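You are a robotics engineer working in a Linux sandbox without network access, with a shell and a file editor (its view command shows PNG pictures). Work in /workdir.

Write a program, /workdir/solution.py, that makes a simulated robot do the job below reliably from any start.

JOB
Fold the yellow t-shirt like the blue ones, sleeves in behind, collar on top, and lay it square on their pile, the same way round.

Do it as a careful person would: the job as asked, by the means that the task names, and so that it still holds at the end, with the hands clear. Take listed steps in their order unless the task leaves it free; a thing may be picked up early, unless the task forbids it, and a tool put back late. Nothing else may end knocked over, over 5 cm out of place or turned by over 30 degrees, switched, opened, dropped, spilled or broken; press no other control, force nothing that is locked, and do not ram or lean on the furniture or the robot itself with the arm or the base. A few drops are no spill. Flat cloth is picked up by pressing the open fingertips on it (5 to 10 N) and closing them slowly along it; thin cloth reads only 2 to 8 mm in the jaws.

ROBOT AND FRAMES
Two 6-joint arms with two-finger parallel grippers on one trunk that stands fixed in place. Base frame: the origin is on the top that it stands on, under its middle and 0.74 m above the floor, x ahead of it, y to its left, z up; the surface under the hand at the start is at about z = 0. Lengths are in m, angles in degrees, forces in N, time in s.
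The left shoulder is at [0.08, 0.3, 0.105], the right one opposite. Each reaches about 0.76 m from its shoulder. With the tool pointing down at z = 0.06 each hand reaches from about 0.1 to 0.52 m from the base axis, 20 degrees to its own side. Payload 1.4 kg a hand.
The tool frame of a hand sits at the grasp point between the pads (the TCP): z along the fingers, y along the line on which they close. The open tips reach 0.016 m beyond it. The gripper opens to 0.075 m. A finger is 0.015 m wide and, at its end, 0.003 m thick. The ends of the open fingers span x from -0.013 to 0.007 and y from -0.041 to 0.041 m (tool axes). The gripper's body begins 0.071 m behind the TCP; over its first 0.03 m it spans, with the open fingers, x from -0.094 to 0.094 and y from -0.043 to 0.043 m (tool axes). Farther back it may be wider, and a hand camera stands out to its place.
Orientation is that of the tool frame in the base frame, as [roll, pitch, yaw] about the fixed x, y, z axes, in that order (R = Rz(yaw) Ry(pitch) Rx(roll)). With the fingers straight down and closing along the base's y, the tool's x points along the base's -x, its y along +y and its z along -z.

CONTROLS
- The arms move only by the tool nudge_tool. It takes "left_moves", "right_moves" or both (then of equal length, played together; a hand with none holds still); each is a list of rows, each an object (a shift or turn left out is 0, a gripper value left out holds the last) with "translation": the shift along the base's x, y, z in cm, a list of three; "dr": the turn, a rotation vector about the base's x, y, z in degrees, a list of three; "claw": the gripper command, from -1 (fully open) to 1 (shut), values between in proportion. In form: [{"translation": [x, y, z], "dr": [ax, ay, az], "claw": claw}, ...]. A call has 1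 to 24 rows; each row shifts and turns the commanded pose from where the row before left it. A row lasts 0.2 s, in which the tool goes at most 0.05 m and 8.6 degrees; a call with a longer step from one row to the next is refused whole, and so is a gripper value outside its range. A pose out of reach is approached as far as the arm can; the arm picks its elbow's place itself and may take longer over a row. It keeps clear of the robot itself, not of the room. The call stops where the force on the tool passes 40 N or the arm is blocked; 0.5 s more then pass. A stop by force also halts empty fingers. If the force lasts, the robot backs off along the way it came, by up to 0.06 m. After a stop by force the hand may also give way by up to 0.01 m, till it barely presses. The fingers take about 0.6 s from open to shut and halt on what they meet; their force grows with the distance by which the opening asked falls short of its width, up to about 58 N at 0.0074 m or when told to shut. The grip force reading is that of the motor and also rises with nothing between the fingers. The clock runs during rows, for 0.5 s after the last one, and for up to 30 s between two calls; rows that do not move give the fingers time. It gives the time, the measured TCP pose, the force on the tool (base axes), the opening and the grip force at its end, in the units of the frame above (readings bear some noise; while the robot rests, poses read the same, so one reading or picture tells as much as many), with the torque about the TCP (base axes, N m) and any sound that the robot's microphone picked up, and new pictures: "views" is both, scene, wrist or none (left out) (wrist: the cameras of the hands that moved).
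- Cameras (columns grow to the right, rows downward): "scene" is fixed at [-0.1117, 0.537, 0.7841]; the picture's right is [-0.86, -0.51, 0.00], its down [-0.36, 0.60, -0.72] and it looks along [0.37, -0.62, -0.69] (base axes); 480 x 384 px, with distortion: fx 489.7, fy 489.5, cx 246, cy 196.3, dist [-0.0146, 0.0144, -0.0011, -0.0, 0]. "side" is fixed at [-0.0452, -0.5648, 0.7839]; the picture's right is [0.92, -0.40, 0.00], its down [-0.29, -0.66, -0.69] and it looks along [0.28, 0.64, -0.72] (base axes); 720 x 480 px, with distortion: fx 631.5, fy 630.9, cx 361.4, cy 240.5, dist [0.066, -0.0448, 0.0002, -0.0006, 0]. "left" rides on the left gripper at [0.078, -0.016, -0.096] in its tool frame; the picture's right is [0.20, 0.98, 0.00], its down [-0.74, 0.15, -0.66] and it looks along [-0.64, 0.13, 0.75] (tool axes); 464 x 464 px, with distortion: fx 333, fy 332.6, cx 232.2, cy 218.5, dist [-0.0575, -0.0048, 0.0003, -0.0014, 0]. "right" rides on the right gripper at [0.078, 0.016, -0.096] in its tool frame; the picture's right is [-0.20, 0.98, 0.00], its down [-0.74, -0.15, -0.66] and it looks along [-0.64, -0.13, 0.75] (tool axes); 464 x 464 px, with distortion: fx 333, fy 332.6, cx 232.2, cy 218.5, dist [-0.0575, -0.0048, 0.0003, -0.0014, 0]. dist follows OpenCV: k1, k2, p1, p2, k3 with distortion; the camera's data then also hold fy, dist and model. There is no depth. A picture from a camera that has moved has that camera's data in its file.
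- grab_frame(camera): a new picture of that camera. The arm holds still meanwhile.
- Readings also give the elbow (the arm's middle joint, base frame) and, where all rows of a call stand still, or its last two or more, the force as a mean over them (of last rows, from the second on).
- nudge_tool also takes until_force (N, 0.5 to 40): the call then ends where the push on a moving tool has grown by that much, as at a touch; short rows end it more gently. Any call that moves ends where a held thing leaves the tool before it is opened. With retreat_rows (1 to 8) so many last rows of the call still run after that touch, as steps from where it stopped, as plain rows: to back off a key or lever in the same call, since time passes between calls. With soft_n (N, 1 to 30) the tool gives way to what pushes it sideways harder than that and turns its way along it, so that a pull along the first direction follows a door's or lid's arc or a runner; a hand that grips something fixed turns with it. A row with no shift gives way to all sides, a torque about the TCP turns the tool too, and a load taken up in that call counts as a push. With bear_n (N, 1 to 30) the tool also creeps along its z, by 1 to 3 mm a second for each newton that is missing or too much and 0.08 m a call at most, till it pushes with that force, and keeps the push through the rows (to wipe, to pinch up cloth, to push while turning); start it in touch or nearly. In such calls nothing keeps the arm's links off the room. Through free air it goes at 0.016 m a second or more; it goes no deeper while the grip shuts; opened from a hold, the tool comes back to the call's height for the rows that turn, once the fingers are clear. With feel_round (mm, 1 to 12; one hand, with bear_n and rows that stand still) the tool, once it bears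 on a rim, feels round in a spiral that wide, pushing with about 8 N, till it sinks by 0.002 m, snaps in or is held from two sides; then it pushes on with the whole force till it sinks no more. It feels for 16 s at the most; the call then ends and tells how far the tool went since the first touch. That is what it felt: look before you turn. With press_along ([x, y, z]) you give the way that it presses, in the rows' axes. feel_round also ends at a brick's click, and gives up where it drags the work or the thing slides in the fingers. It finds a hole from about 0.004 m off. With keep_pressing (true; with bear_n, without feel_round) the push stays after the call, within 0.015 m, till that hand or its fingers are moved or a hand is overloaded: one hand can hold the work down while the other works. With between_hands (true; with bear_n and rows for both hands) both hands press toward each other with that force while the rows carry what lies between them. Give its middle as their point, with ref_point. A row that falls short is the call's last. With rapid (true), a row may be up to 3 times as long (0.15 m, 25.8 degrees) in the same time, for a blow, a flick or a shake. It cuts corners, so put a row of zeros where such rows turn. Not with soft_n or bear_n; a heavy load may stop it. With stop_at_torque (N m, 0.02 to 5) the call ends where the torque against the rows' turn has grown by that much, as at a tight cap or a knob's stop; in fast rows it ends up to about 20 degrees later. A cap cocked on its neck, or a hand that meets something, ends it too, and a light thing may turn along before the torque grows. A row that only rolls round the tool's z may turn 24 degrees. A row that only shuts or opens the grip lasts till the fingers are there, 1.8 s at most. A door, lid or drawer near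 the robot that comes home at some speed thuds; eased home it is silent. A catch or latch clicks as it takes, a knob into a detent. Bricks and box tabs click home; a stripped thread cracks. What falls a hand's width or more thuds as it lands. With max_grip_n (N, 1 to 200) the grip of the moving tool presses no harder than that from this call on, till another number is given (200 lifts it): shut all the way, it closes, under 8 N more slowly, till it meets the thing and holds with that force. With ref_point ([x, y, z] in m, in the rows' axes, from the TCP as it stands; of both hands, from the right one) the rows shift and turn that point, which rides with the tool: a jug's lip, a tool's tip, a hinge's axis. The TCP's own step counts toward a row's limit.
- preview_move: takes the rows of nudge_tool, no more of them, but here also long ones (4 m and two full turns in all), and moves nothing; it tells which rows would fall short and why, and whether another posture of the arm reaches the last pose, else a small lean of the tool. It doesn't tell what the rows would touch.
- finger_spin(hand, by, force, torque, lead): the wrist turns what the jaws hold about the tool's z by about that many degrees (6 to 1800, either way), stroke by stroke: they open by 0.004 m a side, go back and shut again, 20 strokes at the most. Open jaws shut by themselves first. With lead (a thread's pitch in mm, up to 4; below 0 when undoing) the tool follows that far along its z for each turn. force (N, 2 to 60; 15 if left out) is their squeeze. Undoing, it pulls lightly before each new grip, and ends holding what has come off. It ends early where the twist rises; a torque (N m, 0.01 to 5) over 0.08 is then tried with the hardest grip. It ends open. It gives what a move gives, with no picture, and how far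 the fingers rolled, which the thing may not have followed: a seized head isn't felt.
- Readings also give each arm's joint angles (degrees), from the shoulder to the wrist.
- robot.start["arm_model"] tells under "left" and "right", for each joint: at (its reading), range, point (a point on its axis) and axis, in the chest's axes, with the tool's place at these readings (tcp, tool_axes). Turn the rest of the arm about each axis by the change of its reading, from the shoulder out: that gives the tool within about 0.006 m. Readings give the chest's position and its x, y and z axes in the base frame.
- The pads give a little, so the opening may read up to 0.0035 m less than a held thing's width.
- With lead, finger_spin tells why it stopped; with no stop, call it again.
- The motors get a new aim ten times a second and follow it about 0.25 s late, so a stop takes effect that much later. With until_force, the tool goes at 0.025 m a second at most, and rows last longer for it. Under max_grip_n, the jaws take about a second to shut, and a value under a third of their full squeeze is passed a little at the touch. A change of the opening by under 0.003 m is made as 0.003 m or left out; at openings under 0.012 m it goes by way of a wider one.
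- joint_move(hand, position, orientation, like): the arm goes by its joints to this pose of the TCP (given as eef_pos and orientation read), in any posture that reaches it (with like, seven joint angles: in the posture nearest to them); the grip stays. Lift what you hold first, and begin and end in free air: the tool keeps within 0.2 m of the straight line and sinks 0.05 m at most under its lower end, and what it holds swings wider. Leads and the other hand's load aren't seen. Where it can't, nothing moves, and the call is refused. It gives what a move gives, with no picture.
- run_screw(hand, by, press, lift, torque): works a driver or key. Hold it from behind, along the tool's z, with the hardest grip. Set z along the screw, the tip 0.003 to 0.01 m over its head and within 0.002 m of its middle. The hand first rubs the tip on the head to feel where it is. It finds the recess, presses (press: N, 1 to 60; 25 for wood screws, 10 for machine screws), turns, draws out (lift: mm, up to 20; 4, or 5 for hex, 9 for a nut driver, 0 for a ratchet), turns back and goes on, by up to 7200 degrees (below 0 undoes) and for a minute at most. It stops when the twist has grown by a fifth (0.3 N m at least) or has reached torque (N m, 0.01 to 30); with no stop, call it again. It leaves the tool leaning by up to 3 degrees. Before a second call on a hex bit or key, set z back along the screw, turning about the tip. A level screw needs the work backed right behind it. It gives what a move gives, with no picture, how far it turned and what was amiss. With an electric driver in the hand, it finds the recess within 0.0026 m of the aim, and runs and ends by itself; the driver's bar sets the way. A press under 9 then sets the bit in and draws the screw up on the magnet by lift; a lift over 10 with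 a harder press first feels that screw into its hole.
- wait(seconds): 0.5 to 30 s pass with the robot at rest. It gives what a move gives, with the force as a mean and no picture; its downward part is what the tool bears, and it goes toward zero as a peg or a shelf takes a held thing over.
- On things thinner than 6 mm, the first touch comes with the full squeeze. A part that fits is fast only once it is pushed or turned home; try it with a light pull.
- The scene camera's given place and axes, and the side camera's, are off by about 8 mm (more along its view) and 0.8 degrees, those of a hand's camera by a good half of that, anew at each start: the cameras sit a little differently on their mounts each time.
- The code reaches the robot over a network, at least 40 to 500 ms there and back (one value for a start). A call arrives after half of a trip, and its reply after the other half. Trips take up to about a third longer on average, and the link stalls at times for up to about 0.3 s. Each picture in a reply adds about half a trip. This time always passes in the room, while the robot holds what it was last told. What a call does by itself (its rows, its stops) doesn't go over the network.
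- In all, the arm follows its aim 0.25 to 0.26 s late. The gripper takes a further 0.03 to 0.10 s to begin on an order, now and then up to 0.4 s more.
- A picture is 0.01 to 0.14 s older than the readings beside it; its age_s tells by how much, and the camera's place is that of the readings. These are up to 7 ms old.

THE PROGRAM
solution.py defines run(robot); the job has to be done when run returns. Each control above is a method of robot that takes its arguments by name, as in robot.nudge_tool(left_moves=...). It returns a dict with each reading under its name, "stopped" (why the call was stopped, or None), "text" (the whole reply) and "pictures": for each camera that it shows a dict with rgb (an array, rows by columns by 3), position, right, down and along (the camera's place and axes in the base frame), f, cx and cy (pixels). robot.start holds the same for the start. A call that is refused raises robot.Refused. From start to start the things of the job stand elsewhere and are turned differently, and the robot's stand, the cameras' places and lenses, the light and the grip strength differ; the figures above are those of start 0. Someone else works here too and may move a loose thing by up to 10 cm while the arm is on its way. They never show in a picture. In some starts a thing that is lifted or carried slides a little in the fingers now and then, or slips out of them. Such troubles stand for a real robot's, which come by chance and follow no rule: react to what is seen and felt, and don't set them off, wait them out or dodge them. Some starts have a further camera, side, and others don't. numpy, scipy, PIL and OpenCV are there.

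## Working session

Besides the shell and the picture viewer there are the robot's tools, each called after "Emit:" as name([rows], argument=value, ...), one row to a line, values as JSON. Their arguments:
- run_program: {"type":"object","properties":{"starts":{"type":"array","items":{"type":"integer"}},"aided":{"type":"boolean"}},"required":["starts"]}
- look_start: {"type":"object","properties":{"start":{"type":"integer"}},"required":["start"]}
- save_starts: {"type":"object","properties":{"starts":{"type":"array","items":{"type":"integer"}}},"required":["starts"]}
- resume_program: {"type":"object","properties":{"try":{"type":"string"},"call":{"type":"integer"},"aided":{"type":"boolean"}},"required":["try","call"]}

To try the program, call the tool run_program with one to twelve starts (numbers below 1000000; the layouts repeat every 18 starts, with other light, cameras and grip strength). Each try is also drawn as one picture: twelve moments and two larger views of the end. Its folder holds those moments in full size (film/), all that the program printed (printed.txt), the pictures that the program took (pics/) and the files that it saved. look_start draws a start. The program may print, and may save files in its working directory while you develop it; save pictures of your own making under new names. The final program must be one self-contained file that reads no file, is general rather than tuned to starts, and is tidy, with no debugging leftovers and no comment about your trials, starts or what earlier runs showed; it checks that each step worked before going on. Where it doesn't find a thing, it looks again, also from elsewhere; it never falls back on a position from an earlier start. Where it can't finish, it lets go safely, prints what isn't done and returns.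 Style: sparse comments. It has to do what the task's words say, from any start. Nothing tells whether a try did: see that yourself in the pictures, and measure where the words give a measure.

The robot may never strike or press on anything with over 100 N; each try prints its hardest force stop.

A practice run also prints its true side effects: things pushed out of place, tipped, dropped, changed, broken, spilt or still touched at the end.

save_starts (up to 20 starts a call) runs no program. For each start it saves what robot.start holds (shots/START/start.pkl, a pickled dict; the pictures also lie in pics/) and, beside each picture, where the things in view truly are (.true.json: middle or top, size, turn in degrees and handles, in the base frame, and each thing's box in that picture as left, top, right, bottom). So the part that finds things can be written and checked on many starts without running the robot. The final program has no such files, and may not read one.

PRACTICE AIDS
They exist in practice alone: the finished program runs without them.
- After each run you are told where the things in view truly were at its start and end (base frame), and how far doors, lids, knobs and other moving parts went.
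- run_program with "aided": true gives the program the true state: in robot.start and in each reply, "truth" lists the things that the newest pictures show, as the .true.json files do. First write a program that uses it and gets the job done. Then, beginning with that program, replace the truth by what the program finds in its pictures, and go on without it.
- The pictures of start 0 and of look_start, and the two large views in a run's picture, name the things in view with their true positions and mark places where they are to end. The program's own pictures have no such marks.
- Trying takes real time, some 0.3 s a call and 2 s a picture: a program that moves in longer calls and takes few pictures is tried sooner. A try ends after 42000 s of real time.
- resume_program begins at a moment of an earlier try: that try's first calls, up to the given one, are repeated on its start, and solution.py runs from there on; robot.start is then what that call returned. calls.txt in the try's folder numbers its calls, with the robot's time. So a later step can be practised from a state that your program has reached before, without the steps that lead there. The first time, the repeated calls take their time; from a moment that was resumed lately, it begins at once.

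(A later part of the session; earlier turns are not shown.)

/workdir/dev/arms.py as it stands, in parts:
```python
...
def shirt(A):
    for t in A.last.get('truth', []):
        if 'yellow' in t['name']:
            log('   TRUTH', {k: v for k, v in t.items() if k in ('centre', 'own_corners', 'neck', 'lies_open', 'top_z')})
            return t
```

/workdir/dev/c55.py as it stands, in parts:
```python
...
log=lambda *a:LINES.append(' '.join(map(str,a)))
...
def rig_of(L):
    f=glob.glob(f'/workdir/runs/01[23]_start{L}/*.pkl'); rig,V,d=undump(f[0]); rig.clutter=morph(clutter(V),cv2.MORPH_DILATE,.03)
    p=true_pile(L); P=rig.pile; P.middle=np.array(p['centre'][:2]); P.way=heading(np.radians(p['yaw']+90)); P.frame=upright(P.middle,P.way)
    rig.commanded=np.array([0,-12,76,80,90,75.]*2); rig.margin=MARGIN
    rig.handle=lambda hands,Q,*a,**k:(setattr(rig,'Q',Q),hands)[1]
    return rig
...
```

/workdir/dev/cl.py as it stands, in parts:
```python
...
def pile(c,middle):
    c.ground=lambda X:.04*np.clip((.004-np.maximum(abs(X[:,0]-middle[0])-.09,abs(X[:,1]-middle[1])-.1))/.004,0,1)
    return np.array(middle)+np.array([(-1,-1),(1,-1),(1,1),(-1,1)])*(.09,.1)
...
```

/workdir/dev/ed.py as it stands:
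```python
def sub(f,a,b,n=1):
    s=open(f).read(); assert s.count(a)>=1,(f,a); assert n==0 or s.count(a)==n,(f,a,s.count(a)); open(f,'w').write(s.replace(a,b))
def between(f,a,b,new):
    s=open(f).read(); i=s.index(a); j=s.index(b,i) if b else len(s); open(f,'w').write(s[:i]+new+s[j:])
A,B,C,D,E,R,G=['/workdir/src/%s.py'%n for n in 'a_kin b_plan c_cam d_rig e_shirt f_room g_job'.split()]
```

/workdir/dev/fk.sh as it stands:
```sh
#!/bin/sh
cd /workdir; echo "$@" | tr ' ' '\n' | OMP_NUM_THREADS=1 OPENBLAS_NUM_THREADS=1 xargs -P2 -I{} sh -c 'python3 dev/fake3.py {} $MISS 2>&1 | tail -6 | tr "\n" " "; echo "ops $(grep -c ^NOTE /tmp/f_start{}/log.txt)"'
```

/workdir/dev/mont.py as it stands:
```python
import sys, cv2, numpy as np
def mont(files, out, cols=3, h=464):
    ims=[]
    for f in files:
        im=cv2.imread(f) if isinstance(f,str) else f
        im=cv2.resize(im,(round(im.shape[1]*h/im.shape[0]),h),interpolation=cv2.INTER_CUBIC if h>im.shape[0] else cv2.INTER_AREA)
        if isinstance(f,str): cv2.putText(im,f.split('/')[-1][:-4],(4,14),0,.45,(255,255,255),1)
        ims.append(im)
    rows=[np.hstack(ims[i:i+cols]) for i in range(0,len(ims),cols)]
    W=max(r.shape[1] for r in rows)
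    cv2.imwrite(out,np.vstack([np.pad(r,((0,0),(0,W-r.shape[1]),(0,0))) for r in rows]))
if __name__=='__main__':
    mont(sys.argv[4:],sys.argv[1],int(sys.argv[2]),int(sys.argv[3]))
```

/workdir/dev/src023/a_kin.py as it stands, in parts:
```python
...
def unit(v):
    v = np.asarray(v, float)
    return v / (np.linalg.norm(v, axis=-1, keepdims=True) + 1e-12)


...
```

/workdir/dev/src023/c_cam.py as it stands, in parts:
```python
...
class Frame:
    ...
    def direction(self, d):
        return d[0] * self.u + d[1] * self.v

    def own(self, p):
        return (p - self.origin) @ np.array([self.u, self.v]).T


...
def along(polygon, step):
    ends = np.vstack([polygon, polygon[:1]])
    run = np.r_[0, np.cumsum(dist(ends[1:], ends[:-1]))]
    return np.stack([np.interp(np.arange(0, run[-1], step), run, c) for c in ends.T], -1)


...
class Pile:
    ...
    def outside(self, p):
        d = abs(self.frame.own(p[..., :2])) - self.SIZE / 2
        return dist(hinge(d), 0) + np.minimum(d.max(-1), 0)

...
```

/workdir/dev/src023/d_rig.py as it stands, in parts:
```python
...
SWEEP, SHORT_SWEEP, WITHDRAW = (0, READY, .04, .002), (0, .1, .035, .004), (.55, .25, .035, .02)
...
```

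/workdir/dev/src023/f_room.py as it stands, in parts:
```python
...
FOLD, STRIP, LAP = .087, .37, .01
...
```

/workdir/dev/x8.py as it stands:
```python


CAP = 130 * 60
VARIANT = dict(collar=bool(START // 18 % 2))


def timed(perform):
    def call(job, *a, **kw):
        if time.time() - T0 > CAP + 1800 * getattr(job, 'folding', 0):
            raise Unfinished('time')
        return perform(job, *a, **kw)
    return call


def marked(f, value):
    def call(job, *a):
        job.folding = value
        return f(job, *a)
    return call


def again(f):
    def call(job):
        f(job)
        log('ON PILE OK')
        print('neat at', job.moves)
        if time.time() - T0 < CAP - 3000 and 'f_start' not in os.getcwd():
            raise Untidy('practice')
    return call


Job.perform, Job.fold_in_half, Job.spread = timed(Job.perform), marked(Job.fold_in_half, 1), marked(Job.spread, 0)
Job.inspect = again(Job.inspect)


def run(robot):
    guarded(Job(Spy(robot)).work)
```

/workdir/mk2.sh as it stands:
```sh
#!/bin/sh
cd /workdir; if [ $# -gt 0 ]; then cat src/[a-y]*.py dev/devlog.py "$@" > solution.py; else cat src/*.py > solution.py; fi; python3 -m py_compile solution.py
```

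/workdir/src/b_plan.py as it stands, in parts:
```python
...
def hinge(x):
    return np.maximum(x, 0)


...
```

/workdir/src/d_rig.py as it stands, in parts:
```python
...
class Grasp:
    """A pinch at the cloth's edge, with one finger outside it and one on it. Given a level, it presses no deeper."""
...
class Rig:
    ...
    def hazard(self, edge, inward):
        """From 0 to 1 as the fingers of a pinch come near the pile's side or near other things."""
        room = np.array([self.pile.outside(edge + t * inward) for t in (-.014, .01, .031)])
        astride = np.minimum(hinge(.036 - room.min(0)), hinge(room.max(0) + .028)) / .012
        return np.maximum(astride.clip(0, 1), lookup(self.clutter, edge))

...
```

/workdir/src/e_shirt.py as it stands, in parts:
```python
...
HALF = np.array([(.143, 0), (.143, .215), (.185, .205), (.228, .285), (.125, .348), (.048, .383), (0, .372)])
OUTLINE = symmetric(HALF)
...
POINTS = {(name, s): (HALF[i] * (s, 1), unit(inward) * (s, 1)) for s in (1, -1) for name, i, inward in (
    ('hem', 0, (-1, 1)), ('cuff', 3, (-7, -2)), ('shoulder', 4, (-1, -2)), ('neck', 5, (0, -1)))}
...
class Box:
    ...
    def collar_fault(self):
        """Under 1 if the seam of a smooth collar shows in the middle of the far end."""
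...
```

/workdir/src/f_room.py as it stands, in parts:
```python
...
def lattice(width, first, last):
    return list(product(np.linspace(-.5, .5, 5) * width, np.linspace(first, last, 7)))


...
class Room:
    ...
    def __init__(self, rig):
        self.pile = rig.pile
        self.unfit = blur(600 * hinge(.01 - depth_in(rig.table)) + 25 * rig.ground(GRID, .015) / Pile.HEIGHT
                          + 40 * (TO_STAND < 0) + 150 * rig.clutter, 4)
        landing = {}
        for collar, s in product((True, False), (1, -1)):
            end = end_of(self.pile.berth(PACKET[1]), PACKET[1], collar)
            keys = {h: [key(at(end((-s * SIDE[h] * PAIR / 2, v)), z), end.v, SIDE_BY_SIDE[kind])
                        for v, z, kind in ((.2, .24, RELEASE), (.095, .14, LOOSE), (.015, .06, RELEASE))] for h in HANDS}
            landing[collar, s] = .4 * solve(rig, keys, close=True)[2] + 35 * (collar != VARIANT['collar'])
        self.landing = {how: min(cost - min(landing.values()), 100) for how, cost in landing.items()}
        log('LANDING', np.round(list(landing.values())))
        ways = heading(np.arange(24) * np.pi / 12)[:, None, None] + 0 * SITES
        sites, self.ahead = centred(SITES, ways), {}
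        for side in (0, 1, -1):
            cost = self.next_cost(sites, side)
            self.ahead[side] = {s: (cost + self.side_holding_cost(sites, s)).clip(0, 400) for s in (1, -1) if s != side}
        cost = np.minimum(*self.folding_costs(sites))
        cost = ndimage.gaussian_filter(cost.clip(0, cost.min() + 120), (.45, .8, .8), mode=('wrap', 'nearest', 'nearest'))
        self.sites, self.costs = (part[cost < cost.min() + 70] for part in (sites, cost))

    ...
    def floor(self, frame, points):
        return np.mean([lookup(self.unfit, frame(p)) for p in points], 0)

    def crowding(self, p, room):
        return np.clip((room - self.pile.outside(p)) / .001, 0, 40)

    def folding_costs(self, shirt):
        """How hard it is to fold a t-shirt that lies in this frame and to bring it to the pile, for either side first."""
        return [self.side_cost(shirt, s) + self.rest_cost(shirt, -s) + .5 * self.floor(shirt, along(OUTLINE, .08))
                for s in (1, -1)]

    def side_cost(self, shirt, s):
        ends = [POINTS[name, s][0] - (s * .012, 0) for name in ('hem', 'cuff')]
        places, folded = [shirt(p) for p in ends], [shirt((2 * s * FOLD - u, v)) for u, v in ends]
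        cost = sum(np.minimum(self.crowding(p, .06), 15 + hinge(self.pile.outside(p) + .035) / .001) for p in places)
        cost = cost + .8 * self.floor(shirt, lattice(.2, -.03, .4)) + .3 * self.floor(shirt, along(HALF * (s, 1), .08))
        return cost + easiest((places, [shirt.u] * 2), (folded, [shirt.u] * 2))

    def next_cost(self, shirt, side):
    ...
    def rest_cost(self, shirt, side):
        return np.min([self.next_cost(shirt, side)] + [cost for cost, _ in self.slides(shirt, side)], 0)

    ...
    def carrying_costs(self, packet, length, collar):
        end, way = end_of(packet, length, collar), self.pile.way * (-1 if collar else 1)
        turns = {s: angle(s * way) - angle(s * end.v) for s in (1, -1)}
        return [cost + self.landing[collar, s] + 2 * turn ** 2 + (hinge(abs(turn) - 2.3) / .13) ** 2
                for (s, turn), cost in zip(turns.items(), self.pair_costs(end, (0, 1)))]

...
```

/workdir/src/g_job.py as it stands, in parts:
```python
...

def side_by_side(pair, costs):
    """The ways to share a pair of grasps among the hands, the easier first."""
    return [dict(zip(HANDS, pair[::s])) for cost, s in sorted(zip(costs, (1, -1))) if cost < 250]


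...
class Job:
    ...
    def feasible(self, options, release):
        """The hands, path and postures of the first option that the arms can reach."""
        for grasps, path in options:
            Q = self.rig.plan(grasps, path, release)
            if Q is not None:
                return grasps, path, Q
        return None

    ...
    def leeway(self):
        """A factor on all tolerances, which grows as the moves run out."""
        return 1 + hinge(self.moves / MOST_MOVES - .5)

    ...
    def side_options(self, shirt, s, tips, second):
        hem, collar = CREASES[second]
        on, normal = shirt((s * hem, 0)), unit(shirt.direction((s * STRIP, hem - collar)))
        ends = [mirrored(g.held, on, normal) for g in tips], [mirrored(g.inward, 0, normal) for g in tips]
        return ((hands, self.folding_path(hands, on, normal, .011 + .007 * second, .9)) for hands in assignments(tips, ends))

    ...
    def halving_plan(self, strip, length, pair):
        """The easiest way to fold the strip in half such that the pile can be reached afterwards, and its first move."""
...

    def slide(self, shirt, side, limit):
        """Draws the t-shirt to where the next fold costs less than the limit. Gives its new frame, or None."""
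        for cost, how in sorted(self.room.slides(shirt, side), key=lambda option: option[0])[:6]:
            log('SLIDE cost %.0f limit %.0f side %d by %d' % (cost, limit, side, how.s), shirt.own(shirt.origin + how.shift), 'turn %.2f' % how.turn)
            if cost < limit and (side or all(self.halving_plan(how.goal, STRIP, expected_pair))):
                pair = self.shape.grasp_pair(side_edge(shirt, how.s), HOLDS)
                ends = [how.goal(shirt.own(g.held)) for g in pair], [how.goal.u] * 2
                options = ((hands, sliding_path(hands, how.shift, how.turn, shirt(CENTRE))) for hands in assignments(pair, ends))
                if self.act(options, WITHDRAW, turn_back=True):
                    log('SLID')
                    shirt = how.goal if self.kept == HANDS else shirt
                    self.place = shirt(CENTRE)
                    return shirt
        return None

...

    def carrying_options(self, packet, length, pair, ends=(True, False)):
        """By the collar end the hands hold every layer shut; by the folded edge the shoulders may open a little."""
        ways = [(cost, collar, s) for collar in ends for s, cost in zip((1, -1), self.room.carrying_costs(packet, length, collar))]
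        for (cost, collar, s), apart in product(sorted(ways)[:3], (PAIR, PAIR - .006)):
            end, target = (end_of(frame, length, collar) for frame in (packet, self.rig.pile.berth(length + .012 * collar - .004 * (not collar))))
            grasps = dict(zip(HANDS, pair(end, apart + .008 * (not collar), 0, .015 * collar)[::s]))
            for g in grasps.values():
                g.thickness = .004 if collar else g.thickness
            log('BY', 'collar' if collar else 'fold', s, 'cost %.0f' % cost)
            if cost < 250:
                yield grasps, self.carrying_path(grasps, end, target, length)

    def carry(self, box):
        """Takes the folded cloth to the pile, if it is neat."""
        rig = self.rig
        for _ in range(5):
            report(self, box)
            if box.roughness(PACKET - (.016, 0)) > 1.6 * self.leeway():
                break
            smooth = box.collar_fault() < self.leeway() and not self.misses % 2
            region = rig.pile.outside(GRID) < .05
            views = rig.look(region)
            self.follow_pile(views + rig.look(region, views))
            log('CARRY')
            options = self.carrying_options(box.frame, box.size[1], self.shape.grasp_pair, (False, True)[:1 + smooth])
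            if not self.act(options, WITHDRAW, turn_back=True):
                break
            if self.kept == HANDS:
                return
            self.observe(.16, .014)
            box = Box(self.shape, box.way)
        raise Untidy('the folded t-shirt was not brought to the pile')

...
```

```bash
cat /tmp/o1 /tmp/o2; ls /tmp/bash_jobs.1000/b4466ace0a30; pgrep -af c84
```

```text
L0 min 111 n<+20 73 n<+40 522 38s | 94 side2 slide0 slide0 slide0 half 0.00/138 (0!) | 119 side2 slide0 slide0 half 0.00/125 (0!) | 142 slide0 side2 slide0 slide0 slide0 half 0.00/198 (0!)
L2 min 89 n<+20 699 n<+40 1861 19s | 73 side2 half -0.21/53 (0!) | 152 NO FIRST (0!) | 94 side2 slide0 slide0 half -0.14/119 (9!)
L3 min 70 n<+20 255 n<+40 1451 18s | 62 slide0 slide0 side2 slide0 slide0 slide0 NO HALF (36!) | 75 slide0 slide0 side2 slide0 slide0 slide0 NO HALF (48!) | 97 slide0 slide0 slide0 NO SIDE2  (3!)
L4 min 58 n<+20 261 n<+40 935 15s | 48 side2 half -0.21/33 (1!) | 63 side2 half -0.18/27 (0!) | 84 slide0 slide0 slide0 NO SIDE2  (3!)
L5 min 43 n<+20 127 n<+40 743 15s | 34 side2 half -0.21/26 (0!) | 44 side2 half -0.25/30 (0!) | 74 slide0 side2 half -0.18/51 (0!)
L6 min 39 n<+20 124 n<+40 996 16s | 29 side2 half -0.21/26 (0!) | 85 slide0 slide0 slide0 NO SIDE2  (3!) | 43 side2 half -0.25/36 (0!)
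L7 min 64 n<+20 247 n<+40 1300 17s | 54 side2 half 0.11/33 (0!) | 80 side2 half 0.14/44 (0!) | 76 side2 half 0.07/39 (0!)
L8 min 64 n<+20 133 n<+40 1468 17s | 43 side2 half -0.21/33 (0!) | 89 side2 half -0.18/30 (0!) | 93 slide0 slide0 slide0 NO SIDE2  (3!)
L9 min 40 n<+20 38 n<+40 494 16s | 35 side2 half -0.21/32 (0!) | 68 side2 half -0.25/46 (0!) | 43 side2 half -0.25/34 (1!)
L11 min 71 n<+20 425 n<+40 1326 37s | 64 slide0 slide0 side2 slide0 slide0 slide0 NO HALF (36!) | 79 slide0 slide0 slide0 NO SIDE2  (3!) | 85 slide0 side2 half -0.25/37 (0!)
L12 min 83 n<+20 263 n<+40 1444 18s | 74 side2 half 0.00/48 (0!) | 115 side2 slide0 slide0 slide0 NO HALF (9!) | 80 side2 half 0.11/48 (0!)
L1 min 38 n<+20 68 n<+40 942 18s | 32 side2 half -0.18/30 (0!) | 50 side2 half -0.21/42 (0!) | 50 side2 half -0.21/46 (0!)
L10 min 46 n<+20 133 n<+40 1829 18s | 38 side2 half -0.21/36 (0!) | 40 side2 half -0.21/37 (0!) | 38 side2 half -0.21/36 (0!)
L13 min 53 n<+20 337 n<+40 1687 19s | 44 slide0 slide0 slide0 NO SIDE2  (3!) | 75 side2 half 0.00/19 (0!) | 64 slide0 slide0 slide0 NO SIDE2  (3!)
L14 min 53 n<+20 63 n<+40 892 16s | 41 side2 half 0.00/16 (0!) | 88 slide0 slide0 slide0 NO SIDE2  (4!) | 82 side2 half 0.04/33 (0!)
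L15 min 63 n<+20 312 n<+40 1472 18s | 60 slide0 slide0 side2 slide0 slide0 slide0 half 0.00/152 (0!) | 82 slide0 slide0 side2 slide0 slide0 slide0 half 0.07/235 (18!) | 79 slide0 slide0 side2 slide0 slide0 slide0 half 0.00/154 (0!)
L16 min 52 n<+20 242 n<+40 2022 15s | 35 side2 half 0.00/22 (1!) | 65 slide0 slide0 side2 slide0 half 0.04/49 (0!) | 81 slide0 side2 half 0.07/37 (0!)
L17 min 57 n<+20 234 n<+40 1887 15s | 37 side2 half 0.00/14 (0!) | 80 slide0 slide0 slide0 NO SIDE2  (3!) | 65 slide0 slide0 slide0 NO SIDE2  (3!)
pid
rc
stderr
stdout
waiter
```

```bash
cd /workdir; sed -i "s/(setattr(rig,'Q',Q),hands)\[1\]/(setattr(rig,'Q',Q),tuple(hands))[1]/" dev/c55.py; export OMP_NUM_THREADS=1 OPENBLAS_NUM_THREADS=1; time (timeout 400 python3 dev/c84.py 0 3 13 15 > /tmp/o1 2>&1 & timeout 400 python3 dev/c84.py 11 12 2 17 8 > /tmp/o2 2>&1; wait); cat /tmp/o1 /tmp/o2; python3 dev/mont.py v/a.png 5 228 $(for i in 0 2 3 8 11 12 13 15 17; do echo /tmp/site$i.png; done)
```

```text
L0 min 111 n<+20 73 n<+40 522 29s | 94 side2 slide13 half 0.00/25 (0!) | 119 side2 slide12 half 0.04/143 (3!) | 142 slide4 side2 slide13 half 0.00/61 (0!)
L3 min 70 n<+20 255 n<+40 1451 14s | 62 slide8 side2 half -0.25/30 (0!) | 75 slide8 side2 half -0.21/34 (0!) | 97 slide9 side2 half -0.21/50 (1!)
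L13 min 53 n<+20 337 n<+40 1687 15s | 44 slide4 side2 half 0.00/15 (1!) | 75 side2 half 0.00/19 (0!) | 64 slide9 side2 half 0.00/29 (1!)
L15 min 63 n<+20 312 n<+40 1472 11s | 60 slide12 side2 half 0.00/9 (0!) | 82 slide12 side2 half 0.00/19 (0!) | 79 slide13 side2 half 0.00/25 (0!)
L11 min 71 n<+20 425 n<+40 1326 29s | 64 slide8 side2 half -0.25/31 (0!) | 79 slide9 side2 half -0.25/33 (1!) | 85 slide8 side2 half -0.25/32 (0!)
L12 min 83 n<+20 263 n<+40 1444 15s | 74 side2 half 0.00/48 (0!) | 115 side2 slide9 half 0.00/39 (3!) | 80 side2 half 0.11/48 (0!)
L2 min 89 n<+20 699 n<+40 1861 13s | 73 side2 half -0.21/53 (0!) | 152 NO FIRST (0!) | 94 side2 slide4 half -0.14/50 (3!)
real	6m40.013s
user	12m42.287s
sys	0m6.118s
```

View /workdir/v/a.png

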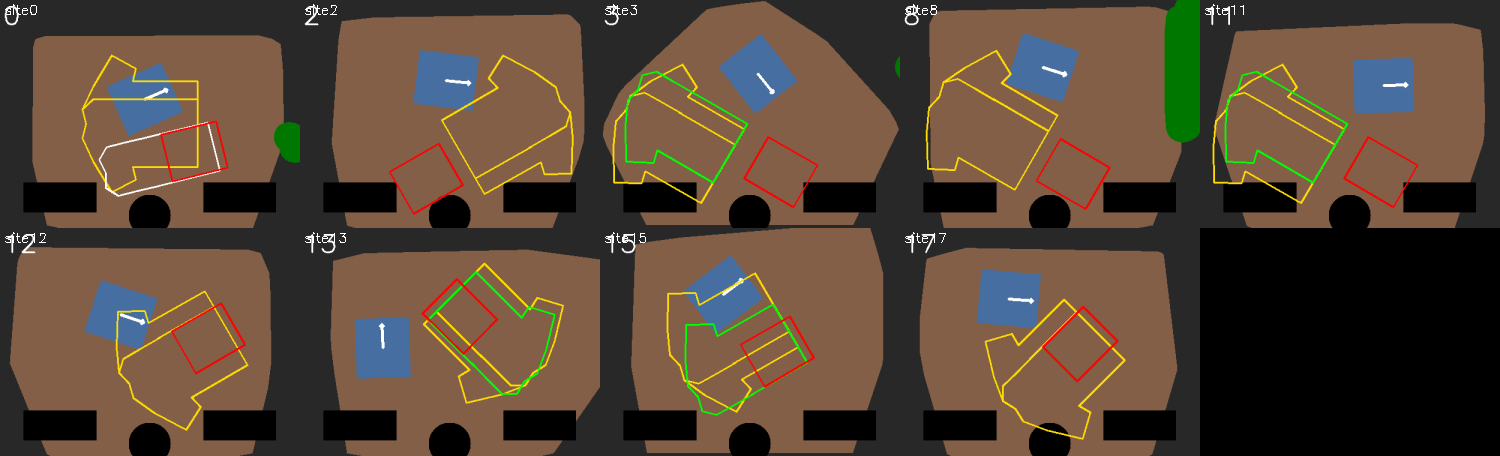

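```bash
cd /workdir; ./mk2.sh dev/common.py dev/x8.py; time timeout 560 dev/fk.sh 327 342; grep -h "SLID\|UNTIDY\|HALF\|TOW\|CARRY\|PACKET\|COLLAR\|Error\|FOLD SIDE\|FOLLOW\|BOX" /tmp/f_start327/log.txt /tmp/f_start342/log.txt | cut -c1-170 | head -60
```

```text
neat at 17 done START 327 clock 505 cpu 156 u [-0.094  0.084] v [-0.094  0.118] collar [-0.003  0.08 ] up 1.0 top True ops 18
neat at 22 done START 342 clock 667 cpu 196 u [-0.068  0.102] v [-0.086  0.117] collar [0.019 0.082] up 1.0 top True ops 23
FOLD SIDE 1 [array([ 0.146, -0.   ]), array([0.227, 0.284])]
FOLLOW [ 0.002 -0.001] turn -0.00 misfit 0.20
FOLD SIDE -1 [array([-0.113,  0.001]), array([-0.222,  0.32 ])]
SLIDE cost 89 limit 250 side -1 by 1 [ 0.12 -0.06] turn -0.24
SLID
FOLLOW [-0.  0.] turn 0.00 misfit 0.50
FOLD SIDE -1 [array([-0.113,  0.001]), array([-0.196,  0.298])]
SLIDE cost 140 limit 250 side -1 by 1 [ 0.04 -0.02] turn 0.00
SLID
FOLLOW [ 0.003 -0.001] turn 0.00 misfit 0.27
FOLD SIDE -1 [array([-0.113,  0.   ]), array([-0.165,  0.321])]
SLIDE cost 456 limit 42 side -1 by 1 [ 0.04 -0.  ] turn 0.00
SLIDE cost 457 limit 42 side -1 by 1 [ 0.04 -0.02] turn 0.00
SLIDE cost 457 limit 42 side -1 by 1 [0.04 0.02] turn 0.00
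SLIDE cost 457 limit 42 side -1 by 1 [ 0.04 -0.  ] turn -0.08
SLIDE cost 457 limit 42 side -1 by 1 [ 0.04 -0.  ] turn 0.08
SLIDE cost 458 limit 42 side -1 by 1 [ 0.04 -0.02] turn -0.08
FOLLOW [ 0.028 -0.049] turn -0.15 misfit 2.70
UNTIDY the t-shirt has shifted
FOLD SIDE 1 [array([0.143, 0.001]), array([0.226, 0.287])]
FOLLOW [ 0.002 -0.001] turn -0.00 misfit 0.19
FOLD SIDE -1 [array([-0.135,  0.001]), array([-0.193,  0.234])]
SLIDE cost 91 limit 109 side -1 by 1 [0.08 0.  ] turn 0.00
SLID
FOLLOW [ 0.002 -0.001] turn -0.00 misfit 0.53
FOLD SIDE -1 [array([-0.138,  0.001]), array([-0.217,  0.285])]
SLIDE cost 124 limit 32 side -1 by 1 [0.04 0.02] turn 0.00
SLIDE cost 125 limit 32 side -1 by 1 [0.04 0.02] turn -0.08
SLIDE cost 126 limit 32 side -1 by 1 [ 0.04 -0.  ] turn 0.00
SLIDE cost 127 limit 32 side -1 by 1 [ 0.04 -0.  ] turn -0.08
SLIDE cost 136 limit 32 side -1 by 1 [ 0.04 -0.02] turn -0.08
SLIDE cost 139 limit 32 side -1 by 1 [ 0.04 -0.02] turn 0.00
FOLLOW [-0.  0.] turn -0.00 misfit 0.12
BOX [0.167 0.374] filled 1.00 jut 0.007 crooked 0.007 wrinkles 0 rough 0.66
SLIDE cost 114 limit 43 side 0 by 1 [0.04 0.02] turn -0.08
SLIDE cost 118 limit 43 side 0 by 1 [ 0.04 -0.  ] turn -0.08
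SLIDE cost 118 limit 43 side 0 by -1 [-0.04 -0.02] turn -0.08
SLIDE cost 121 limit 43 side 0 by 1 [ 0.04 -0.02] turn -0.08
SLIDE cost 122 limit 43 side 0 by -1 [-0.04  0.02] turn -0.08
SLIDE cost 124 limit 43 side 0 by -1 [-0.04  0.  ] turn -0.08
TOW
BOX [0.161 0.369] filled 1.00 jut 0.006 crooked 0.007 wrinkles 0 rough 0.38
SLIDE cost 102 limit 5 side 0 by 1 [0.04 0.02] turn -0.08
SLIDE cost 109 limit 5 side 0 by 1 [0.04 0.02] turn 0.00
SLIDE cost 119 limit 5 side 0 by 1 [ 0.04 -0.  ] turn -0.08
SLIDE cost 126 limit 5 side 0 by 1 [ 0.04 -0.  ] turn 0.00
SLIDE cost 126 limit 5 side 0 by 1 [ 0.04 -0.02] turn -0.08
SLIDE cost 130 limit 5 side 0 by 1 [ 0.04 -0.02] turn 0.00
HALF
BOX [0.164 0.192] filled 1.00 jut 0.007 crooked 0.003 wrinkles 10 rough 4.69
PACKET [0.295 0.151] [0.164 0.192] turn -101 filled 1.00 jut 0.007 crooked 0.004 wrinkles 10 rough 0.49 print [0.002 0.049]
COLLAR 0.0200 u 0.002
CARRY
COLLAR 0.0194 u -0.002
PACKET [0.003 0.007] [0.161 0.191] turn -2 filled 1.00 jut 0.007 crooked 0.005 wrinkles 10 rough 0.49 mis 0.49 [0.44 0.15 0.43 0.49 0.44] print [0.003 0.046]
FOLD SIDE -1 [array([-0.123,  0.003]), array([-0.209,  0.291])]
FOLLOW [ 0.04 -0.04] turn 0.09 misfit 3.62
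UNTIDY the t-shirt has shifted
FOLD SIDE -1 [array([-0.126,  0.   ]), array([-0.21 ,  0.289])]
FOLLOW [-0.003  0.   ] turn -0.00 misfit 0.13
real	3m17.172s
user	5m42.504s
sys	0m7.370s
```

```bash
cd /workdir; grep -n -A22 -m1 "FOLD SIDE -1" /tmp/f_start327/log.txt | grep -v "^[0-9]*-  " | cut -c1-220;  grep -h "SLID$\|UNTIDY\|HALF\|TOW\|CARRY\|PACKET\|Error\|FOLD SIDE\|FOLLOW\|BOX\|FOLDING COST\|SIDE LAY\|PULL" /tmp/f_start342/log.txt | cut -c1-150 | head -70
```

```text
87:FOLD SIDE -1 [array([-0.113,  0.001]), array([-0.222,  0.32 ])]
88-SLIDE cost 89 limit 250 side -1 by 1 [ 0.12 -0.06] turn -0.24
89-plan {'left': (array([0.194, 0.052]), 29.0), 'right': (array([ 0.333, -0.191]), 29.0)} cost 18 faults [0.   0.14 0.   0.   0.01 0.43 0.14 0.28 0.  ] at 13 OK
94-SLID
97-PILE score 0.54  moved [-0.001 -0.   ] turn -0
98-NOTE 6 views 4 hidden 0 cpu 75 (0.23, 0.082)
99-FOLLOW [-0.  0.] turn 0.00 misfit 0.50
100-FOLD SIDE -1 [array([-0.113,  0.001]), array([-0.196,  0.298])]
101-SLIDE cost 140 limit 250 side -1 by 1 [ 0.04 -0.02] turn 0.00
102-plan {'left': (array([0.086, 0.08 ]), 15.0), 'right': (array([ 0.161, -0.19 ]), 15.0)} cost 53 faults [0.05 0.22 0.06 0.02 0.32 0.7  0.23 0.44 0.  ] at 13 OK
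108-SLID
SIDE LAY cost 43.6 span 0.300 face 1 then 1 [-0.122  0.016] [-0.203  0.279] site [0.305 0.015] 90.0 slant 17.0 again 0
SIDE LAY cost 4.4 span 0.298 face 1 then -1 [0.126 0.019] [0.203 0.28 ] site [0.32 0.  ] 90.0 slant 17.0 again 0
FOLDING COST [142. 142.] held -1 best 136
FOLD SIDE -1 [array([-0.123,  0.003]), array([-0.209,  0.291])]
FOLLOW [ 0.04 -0.04] turn 0.09 misfit 3.62
UNTIDY the t-shirt has shifted
FOLDING COST [423. 309.] held 1 best 136
PULL cost 64.5 span 0.296 ('cuff', -1) gain, drag, aside, turn [ 0.637  0.15  -0.3    0.75 ]
PULL cost 161.1 span 0.268 ('hem', -1) gain, drag, aside, turn [ 0.495  0.03  -0.3    1.5  ]
PULL cost 191.2 span 0.268 ('hem', -1) gain, drag, aside, turn [ 0.495  0.09  -0.3   -0.75 ]
PULL cost 391.4 span 0.292 ('cuff', 1) gain, drag, aside, turn [ 0.193  0.03  -0.3    1.5  ]
SIDE LAY cost 35.1 span 0.302 face -1 then -1 [-0.111  0.021] [-0.19   0.287] site [0.305 0.   ] 90.0 slant 17.0 again 0
SIDE LAY cost 36.0 span 0.302 face -1 then -1 [-0.111  0.021] [-0.19   0.287] site [0.335 0.03 ] 60.0 slant 17.0 again 0
SIDE LAY cost 44.2 span 0.302 face -1 then -1 [-0.111  0.021] [-0.19   0.287] site [0.35  0.045] 75.0 slant 17.0 again 0
SIDE LAY cost 51.6 span 0.302 face -1 then -1 [-0.111  0.021] [-0.19   0.287] site [0.335 0.12 ] 60.0 slant 17.0 again 0
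SIDE LAY cost 55.5 span 0.302 face -1 then -1 [-0.111  0.021] [-0.19   0.287] site [0.335 0.09 ] 45.0 slant 17.0 again 0
SIDE LAY cost 95.7 span 0.290 face -1 then -1 [0.125 0.019] [0.197 0.274] site [0.335 0.045] 60.0 slant 17.0 again 0
SIDE LAY cost 128.0 span 0.290 face -1 then -1 [0.125 0.019] [0.197 0.274] site [0.365 0.075] 75.0 slant 17.0 again 0
SIDE LAY cost 130.3 span 0.302 face -1 then 1 [-0.111  0.021] [-0.19   0.287] site [0.335 0.03 ] 60.0 slant 17.0 again 0
SIDE LAY cost 133.0 span 0.290 face -1 then -1 [0.125 0.019] [0.197 0.274] site [0.335 0.   ] 105.0 slant 17.0 again 0
SIDE LAY cost 134.9 span 0.290 face -1 then -1 [0.125 0.019] [0.197 0.274] site [ 0.35  -0.015] 90.0 slant 17.0 again 0
SIDE LAY cost 153.3 span 0.290 face -1 then -1 [0.125 0.019] [0.197 0.274] site [ 0.29  -0.015] 45.0 slant 17.0 again 0
SIDE LAY cost 158.3 span 0.302 face -1 then 1 [-0.111  0.021] [-0.19   0.287] site [0.365 0.075] 75.0 slant 17.0 again 0
SIDE LAY cost 34.9 span 0.297 face 0 then 0 [-0.124  0.017] [-0.203  0.277] site [0.335 0.03 ] 60.0 slant 17.0 again 0
SIDE LAY cost 35.3 span 0.297 face 0 then 0 [-0.124  0.017] [-0.203  0.277] site [0.32 0.  ] 90.0 slant 17.0 again 0
SIDE LAY cost 41.5 span 0.297 face 0 then 0 [-0.124  0.017] [-0.203  0.277] site [0.335 0.045] 60.0 slant 17.0 again 0
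SIDE LAY cost 45.7 span 0.297 face 0 then 0 [-0.124  0.017] [-0.203  0.277] site [0.35  0.045] 75.0 slant 17.0 again 0
SIDE LAY cost 53.1 span 0.297 face 0 then 0 [-0.124  0.017] [-0.203  0.277] site [0.335 0.12 ] 60.0 slant 17.0 again 0
SIDE LAY cost 55.1 span 0.297 face 0 then 0 [-0.124  0.017] [-0.203  0.277] site [0.335 0.09 ] 45.0 slant 17.0 again 0
SIDE LAY cost 74.9 span 0.297 face 0 then 0 [-0.124  0.017] [-0.203  0.277] site [0.365 0.075] 75.0 slant 17.0 again 0
SIDE LAY cost 79.0 span 0.297 face 0 then 0 [-0.124  0.017] [-0.203  0.277] site [ 0.35  -0.015] 90.0 slant 17.0 again 0
SIDE LAY cost 81.4 span 0.297 face 0 then 0 [-0.124  0.017] [-0.203  0.277] site [ 0.335 -0.015] 105.0 slant 17.0 again 0
SIDE LAY cost 98.0 span 0.297 face 0 then 0 [-0.124  0.017] [-0.203  0.277] site [ 0.29  -0.015] 45.0 slant 17.0 again 0
SIDE LAY cost 7.0 span 0.296 face 0 then 0 [-0.126  0.019] [-0.203  0.279] site [0.32 0.  ] 90.0 slant 17.0 again 0
SIDE LAY cost 4.5 span 0.296 face 1 then -1 [0.127 0.02 ] [0.203 0.28 ] site [0.32 0.  ] 90.0 slant 17.0 again 0
FOLDING COST [141. 141.] held -1 best 136
FOLD SIDE -1 [array([-0.126,  0.   ]), array([-0.21 ,  0.289])]
FOLLOW [-0.003  0.   ] turn -0.00 misfit 0.13
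FOLD SIDE 1 [array([0.145, 0.004]), array([0.227, 0.283])]
FOLLOW [0. 0.] turn -0.00 misfit 0.11
BOX [0.16  0.373] filled 1.00 jut 0.007 crooked 0.028 wrinkles 0 rough 1.00
UNTIDY the t-shirt is not folded in half
SIDE LAY cost 6.7 span 0.296 face 0 then 0 [-0.125  0.019] [-0.204  0.278] site [0.32  0.015] 90.0 slant 17.0 again 0
SIDE LAY cost 4.5 span 0.295 face 1 then -1 [0.126 0.019] [0.204 0.277] site [0.32  0.015] 90.0 slant 17.0 again 0
FOLDING COST [124. 124.] held -1 best 121
FOLD SIDE -1 [array([-0.128,  0.004]), array([-0.21 ,  0.291])]
FOLLOW [-0.003  0.   ] turn 0.00 misfit 0.16
FOLD SIDE 1 [array([0.147, 0.004]), array([0.231, 0.282])]
FOLLOW [-0.  0.] turn 0.01 misfit 0.15
BOX [0.162 0.373] filled 0.99 jut 0.007 crooked 0.016 wrinkles 0 rough 0.57
HALF
BOX [0.161 0.189] filled 0.99 jut 0.006 crooked 0.013 wrinkles 11 rough 4.75
PACKET [0.11 0.06] [0.161 0.189] turn -21 filled 0.99 jut 0.006 crooked 0.011 wrinkles 11 rough 0.46 print [-0.004  0.045]
CARRY
PACKET [0.109 0.061] [0.162 0.188] turn -19 filled 0.99 jut 0.007 crooked 0.020 wrinkles 12 rough 0.45 print [-0.004  0.042]
CARRY
PACKET [-0.006  0.004] [0.166 0.191] turn 2 filled 1.00 jut 0.008 crooked 0.007 wrinkles 10 rough 0.55 mis 0.55 [0.36 0.21 0.44 0.55 0.33] print [-0.0
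```

```bash
cd /workdir; cat > /tmp/e4.py <<'E'
exec(open('dev/ed.py').read())
sub(R,"        self.pile = rig.pile\n","        self.pile, self.hazard = rig.pile, rig.hazard\n")
sub(R,"""        return [self.side_cost(shirt, s) + self.rest_cost(shirt, -s) + .5 * self.floor(shirt, along(OUTLINE, .08))
                for s in (1, -1)]
""","""        uneven = 1.5 * self.floor(shirt, along(OUTLINE, .08)) + self.floor(shirt, OUTLINE[[0, 3, -1, -4]])
        return [uneven + self.side_cost(shirt, s) + self.rest_cost(shirt, -s) for s in (1, -1)]
""")
sub(R,"""        cost = sum(np.minimum(self.crowding(p, .06), 15 + hinge(self.pile.outside(p) + .035) / .001) for p in places)
        cost = cost + .8 * self.floor(shirt, lattice(.2, -.03, .4)) + .3 * self.floor(shirt, along(HALF * (s, 1), .08))
""","""        cost = sum(np.minimum(self.crowding(p, .06), 15 + hinge(self.pile.outside(p) + .035) / .001)
                   + 25 * self.hazard(p + .012 * s * shirt.u, -s * shirt.u) ** 2 for p in places)
        cost = cost + .8 * self.floor(shirt, lattice(.2, -.03, .4))
""")
sub(G,"""def side_by_side(""","""def expected_tips(shirt, s):
    return [Grasp(shirt(own), unit(shirt.direction(inward - (.6 * s, 0)))) for own, inward in (POINTS['hem', s], POINTS['cuff', s])]


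def side_by_side(""")
sub(G,"""    def slide(self, shirt, side, limit):""","""    def can_fold(self, shirt, side):
        if side:
            return self.feasible(self.side_options(shirt, side, expected_tips(shirt, side), True), SWEEP)
        return self.halving_plan(shirt, STRIP, expected_pair)[1]

    def slide(self, shirt, side, limit):""")
sub(G,"""            log('SLIDE cost %.0f limit %.0f side %d by %d' % (cost, limit, side, how.s), shirt.own(shirt.origin + how.shift), 'turn %.2f' % how.turn)
            if cost < limit and (side or all(self.halving_plan(how.goal, STRIP, expected_pair))):
""","""            if cost < limit and self.can_fold(how.goal, side):
                log('SLIDE cost %.0f limit %.0f side %d by %d' % (cost, limit, side, how.s), shirt.own(shirt.origin + how.shift), 'turn %.2f' % how.turn)
""")
E
python3 /tmp/e4.py; python3 -c "
import glob
for f in sorted(glob.glob('/workdir/src/[a-y]*.py')): exec(open(f).read())
print(OUTLINE[[0,3,-1,-4]])"
export OMP_NUM_THREADS=1 OPENBLAS_NUM_THREADS=1; time (N=1 timeout 250 python3 dev/c84.py 0 3 13 15 > /tmp/o1 2>&1 & N=1 timeout 250 python3 dev/c84.py 11 12 2 17 8 > /tmp/o2 2>&1; wait); cat /tmp/o1 /tmp/o2; python3 dev/mont.py v/a.png 5 228 $(for i in 0 2 3 8 11 12 13 15 17; do echo /tmp/site$i.png; done)
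```

```text
[[ 0.143  0.   ]
 [ 0.228  0.285]
 [-0.143  0.   ]
 [-0.228  0.285]]
L0 min 112 n<+20 58 n<+40 380 29s | 94 side2 slide13 half 0.00/25 (0!)
L3 min 83 n<+20 365 n<+40 1387 12s | 56 side2 half -0.21/36 (0!)
L13 min 55 n<+20 231 n<+40 1215 13s | 49 slide4 side2 half 0.00/14 (1!)
L15 min 71 n<+20 230 n<+40 1240 13s | 69 slide16 side2 half 0.00/8 (0!)
L11 min 78 n<+20 218 n<+40 906 29s | 70 side2 slide9 half -0.11/35 (4!)
L12 min 94 n<+20 355 n<+40 1361 13s | 83 side2 half 0.00/48 (0!)
L2 min 90 n<+20 320 n<+40 1158 14s | 83 side2 slide18 half 0.00/18 (0!)
L17 min 62 n<+20 153 n<+40 1312 14s | 40 side2 half 0.00/14 (0!)
real	4m10.009s
user	6m29.455s
sys	0m2.989s
```

View /workdir/v/a.png

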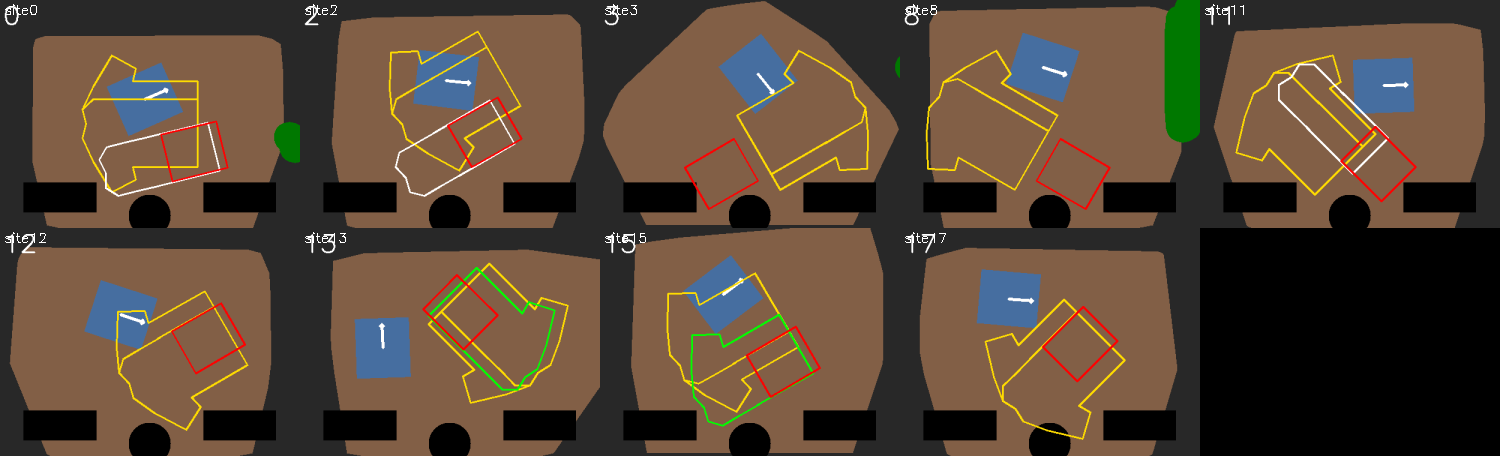

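```bash
cd /workdir; cat /tmp/o2 | tail -3; ./mk2.sh dev/common.py dev/x8.py; time timeout 400 dev/fk.sh 335 357; grep -h "SLID\|UNTIDY\|HALF\|TOW\|CARRY\|PACKET\|COLLAR\|Error\|FOLD SIDE\|FOLLOW\|BOX" /tmp/f_start335/log.txt /tmp/f_start357/log.txt | cut -c1-140 | head -50
```

```text
L12 min 94 n<+20 355 n<+40 1361 13s | 83 side2 half 0.00/48 (0!)
L2 min 90 n<+20 320 n<+40 1158 14s | 83 side2 slide18 half 0.00/18 (0!)
L17 min 62 n<+20 153 n<+40 1312 14s | 40 side2 half 0.00/14 (0!)
FAKE tight 198 0.003 15 19 [ 79   3 101  57  97  43  30   0 110  68  75  65] [] neat at 9 done START 335 clock 280 cpu 108 u [-0.089  0.099] v [-0.097  0.12 ] collar [-0.001  0.08 ] up 1.0 top True ops 10
neat at 19 done START 357 clock 593 cpu 236 u [-0.079  0.103] v [-0.088  0.119] collar [0.019 0.083] up 1.0 top True ops 20
FOLD SIDE -1 [array([-0.123,  0.001]), array([-0.211,  0.291])]
FOLLOW [-0.002 -0.001] turn -0.00 misfit 0.14
FOLD SIDE 1 [array([0.143, 0.081]), array([0.228, 0.282])]
SLIDE cost 66 limit 250 side 1 by -1 [-0.12  0.06] turn 0.00
SLID
FOLLOW [ 0.001 -0.002] turn -0.00 misfit 0.47
FOLD SIDE 1 [array([0.142, 0.001]), array([0.228, 0.283])]
FOLLOW [-0.  0.] turn -0.00 misfit 0.12
BOX [0.168 0.374] filled 1.00 jut 0.006 crooked 0.004 wrinkles 0 rough 0.71
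TOW
BOX [0.165 0.367] filled 1.00 jut 0.007 crooked 0.004 wrinkles 0 rough 0.56
HALF
BOX [0.165 0.191] filled 1.00 jut 0.005 crooked 0.005 wrinkles 10 rough 4.71
PACKET [ 0.287 -0.02 ] [0.165 0.191] turn -29 filled 1.00 jut 0.005 crooked 0.005 wrinkles 10 rough 0.34 print [-0.002  0.047]
COLLAR 0.0200 u -0.002
CARRY
COLLAR 0.0200 u 0.004
PACKET [0.008 0.002] [0.171 0.191] turn -3 filled 1.00 jut 0.007 crooked 0.010 wrinkles 10 rough 0.48 mis 0.50 [0.45 0.31 0.5  0.48 0.33] pr
FOLD SIDE 1 [array([0.137, 0.001]), array([0.217, 0.288])]
FOLLOW [ 0.003 -0.001] turn 0.00 misfit 0.11
FOLD SIDE -1 [array([-0.14 ,  0.067]), array([-0.225,  0.283])]
SLIDE cost 128 limit 169 side -1 by 1 [0.16 0.  ] turn 0.00
SLID
FOLLOW [0. 0.] turn 0.00 misfit 0.28
FOLD SIDE -1 [array([-0.142,  0.001]), array([-0.225,  0.285])]
FOLLOW [ 0.003 -0.001] turn 0.00 misfit 0.11
BOX [0.168 0.374] filled 1.00 jut 0.007 crooked 0.006 wrinkles 0 rough 0.69
HALF
BOX [0.166 0.19 ] filled 1.00 jut 0.007 crooked 0.003 wrinkles 9 rough 4.73
PACKET [ 0.292 -0.139] [0.166 0.19 ] turn 162 filled 1.00 jut 0.007 crooked 0.003 wrinkles 9 rough 0.50 print [0.004 0.047]
COLLAR 0.0200 u 0.002
CARRY
PACKET [ 0.291 -0.138] [0.166 0.19 ] turn 161 filled 1.00 jut 0.005 crooked 0.003 wrinkles 10 rough 0.36 print [0.003 0.048]
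COLLAR 0.0200 u 0.000
CARRY
UNTIDY the folded t-shirt was not brought to the pile
FOLD SIDE -1 [array([-0.14 , -0.001]), array([-0.224,  0.283])]
FOLLOW [-0.  0.] turn -0.00 misfit 0.13
FOLD SIDE 1 [array([0.137, 0.004]), array([0.193, 0.225])]
SLIDE cost 53 limit 119 side 1 by -1 [-0.12  0.06] turn 0.00
SLID
FOLLOW [-0.  0.] turn -0.00 misfit 0.29
FOLD SIDE 1 [array([0.136, 0.002]), array([0.219, 0.291])]
FOLLOW [-0.  0.] turn -0.00 misfit 0.11
BOX [0.169 0.376] filled 1.00 jut 0.008 crooked 0.006 wrinkles 0 rough 0.75
HALF
BOX [0.17  0.192] filled 1.00 jut 0.008 crooked 0.005 wrinkles 9 rough 4.70
PACKET [0.279 0.017] [0.17  0.192] turn -3 filled 1.00 jut 0.008 crooked 0.006 wrinkles 9 rough 0.51 print [-0.009  0.047]
COLLAR 0.0200 u -0.012
CARRY
real	3m57.684s
user	5m39.443s
sys	0m6.227s
```

```bash
cd /workdir; cat > /tmp/e5.py <<'E'
exec(open('dev/ed.py').read())
sub(R,"uneven = 1.5 * self.floor(shirt, along(OUTLINE, .08)) + self.floor(shirt, OUTLINE[[0, 3, -1, -4]])",
"""uneven = sum(weight * self.floor(shirt, points) for weight, points in (
            (1, along(OUTLINE, .08)), (1, OUTLINE[[0, 3, -1, -4]]), (3, lattice(.24, .02, .35))))""")
sub(G,"pair, ends=(True, False)):","pair, collar_cost=0):")
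sub(G,"""        ways = [(cost, collar, s) for collar in ends for s, cost in zip((1, -1), self.room.carrying_costs(packet, length, collar))]
""","""        ways = [(cost + collar * collar_cost, collar, s) for collar in (True, False)
                for s, cost in zip((1, -1), self.room.carrying_costs(packet, length, collar))]
""")
sub(G,"""            smooth = box.collar_fault() < self.leeway() and not self.misses % 2
""","""            collar_cost = 250 * (box.collar_fault() > self.leeway()) + 70 * self.misses
""")
sub(G,"(False, True)[:1 + smooth])","collar_cost)")
E
python3 /tmp/e5.py; export OMP_NUM_THREADS=1 OPENBLAS_NUM_THREADS=1; ./mk2.sh dev/common.py dev/x8.py; time (N=1 timeout 200 python3 dev/c84.py 0 2 15 12 11 > /tmp/o1 2>&1 & timeout 200 dev/fk.sh 347; wait); cat /tmp/o1; python3 dev/mont.py v/a.png 5 228 $(for i in 0 2 15 12 11; do echo /tmp/site$i.png; done)
```

```text
L0 min 136 n<+20 83 n<+40 475 30s | 119 side2 slide13 half 0.00/25 (0!)
L2 min 98 n<+20 82 n<+40 847 16s | 80 slide4 side2 half -0.18/42 (0!)
L15 min 75 n<+20 132 n<+40 1047 15s | 66 side2 half 0.11/39 (0!)
L12 min 97 n<+20 122 n<+40 864 14s | 86 side2 half 0.00/48 (0!)
real	3m20.014s
user	3m16.007s
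sys	0m1.076s
```

```bash
cd /workdir; sleep 20; pgrep -af fake3; grep -h "SLID\|UNTIDY\|HALF\|TOW\|CARRY\|PACKET\|COLLAR\|Error\|BY \|ON PILE" /tmp/f_start347/log.txt | cut -c1-150 | tail -22; grep -c NOTE /tmp/f_start347/log.txt
```

```text
BY collar 1 cost 3
TOW
BY collar 1 cost 4
HALF
PACKET [0.271 0.136] [0.164 0.193] turn -4 filled 1.01 jut 0.006 crooked 0.004 wrinkles 9 rough 0.40 print [-0.002  0.048]
COLLAR 0.0200 u 0.000
CARRY
BY collar 1 cost 3
PACKET [0.273 0.137] [0.164 0.193] turn -4 filled 1.00 jut 0.006 crooked 0.003 wrinkles 9 rough 0.40 print [-0.001  0.048]
COLLAR 0.0200 u -0.004
CARRY
BY fold -1 cost 34
COLLAR 0.0188 u 0.000
PACKET [0.003 0.004] [0.161 0.19 ] turn -4 filled 1.00 jut 0.018 crooked 0.006 wrinkles 9 rough 1.20 mis 1.20 [0.37 0.41 0.73 1.2  0.53] print [-0.002
UNTIDY the folded t-shirt does not lie neatly on the pile
BY collar 1 cost 10
21
```

```bash
cd /workdir; pkill -f fake3; cp -r src dev/src024; grep -c "" solution.py; tail -3 solution.py
```

```text
2123

def run(robot):
    guarded(Job(Spy(robot)).work)
```

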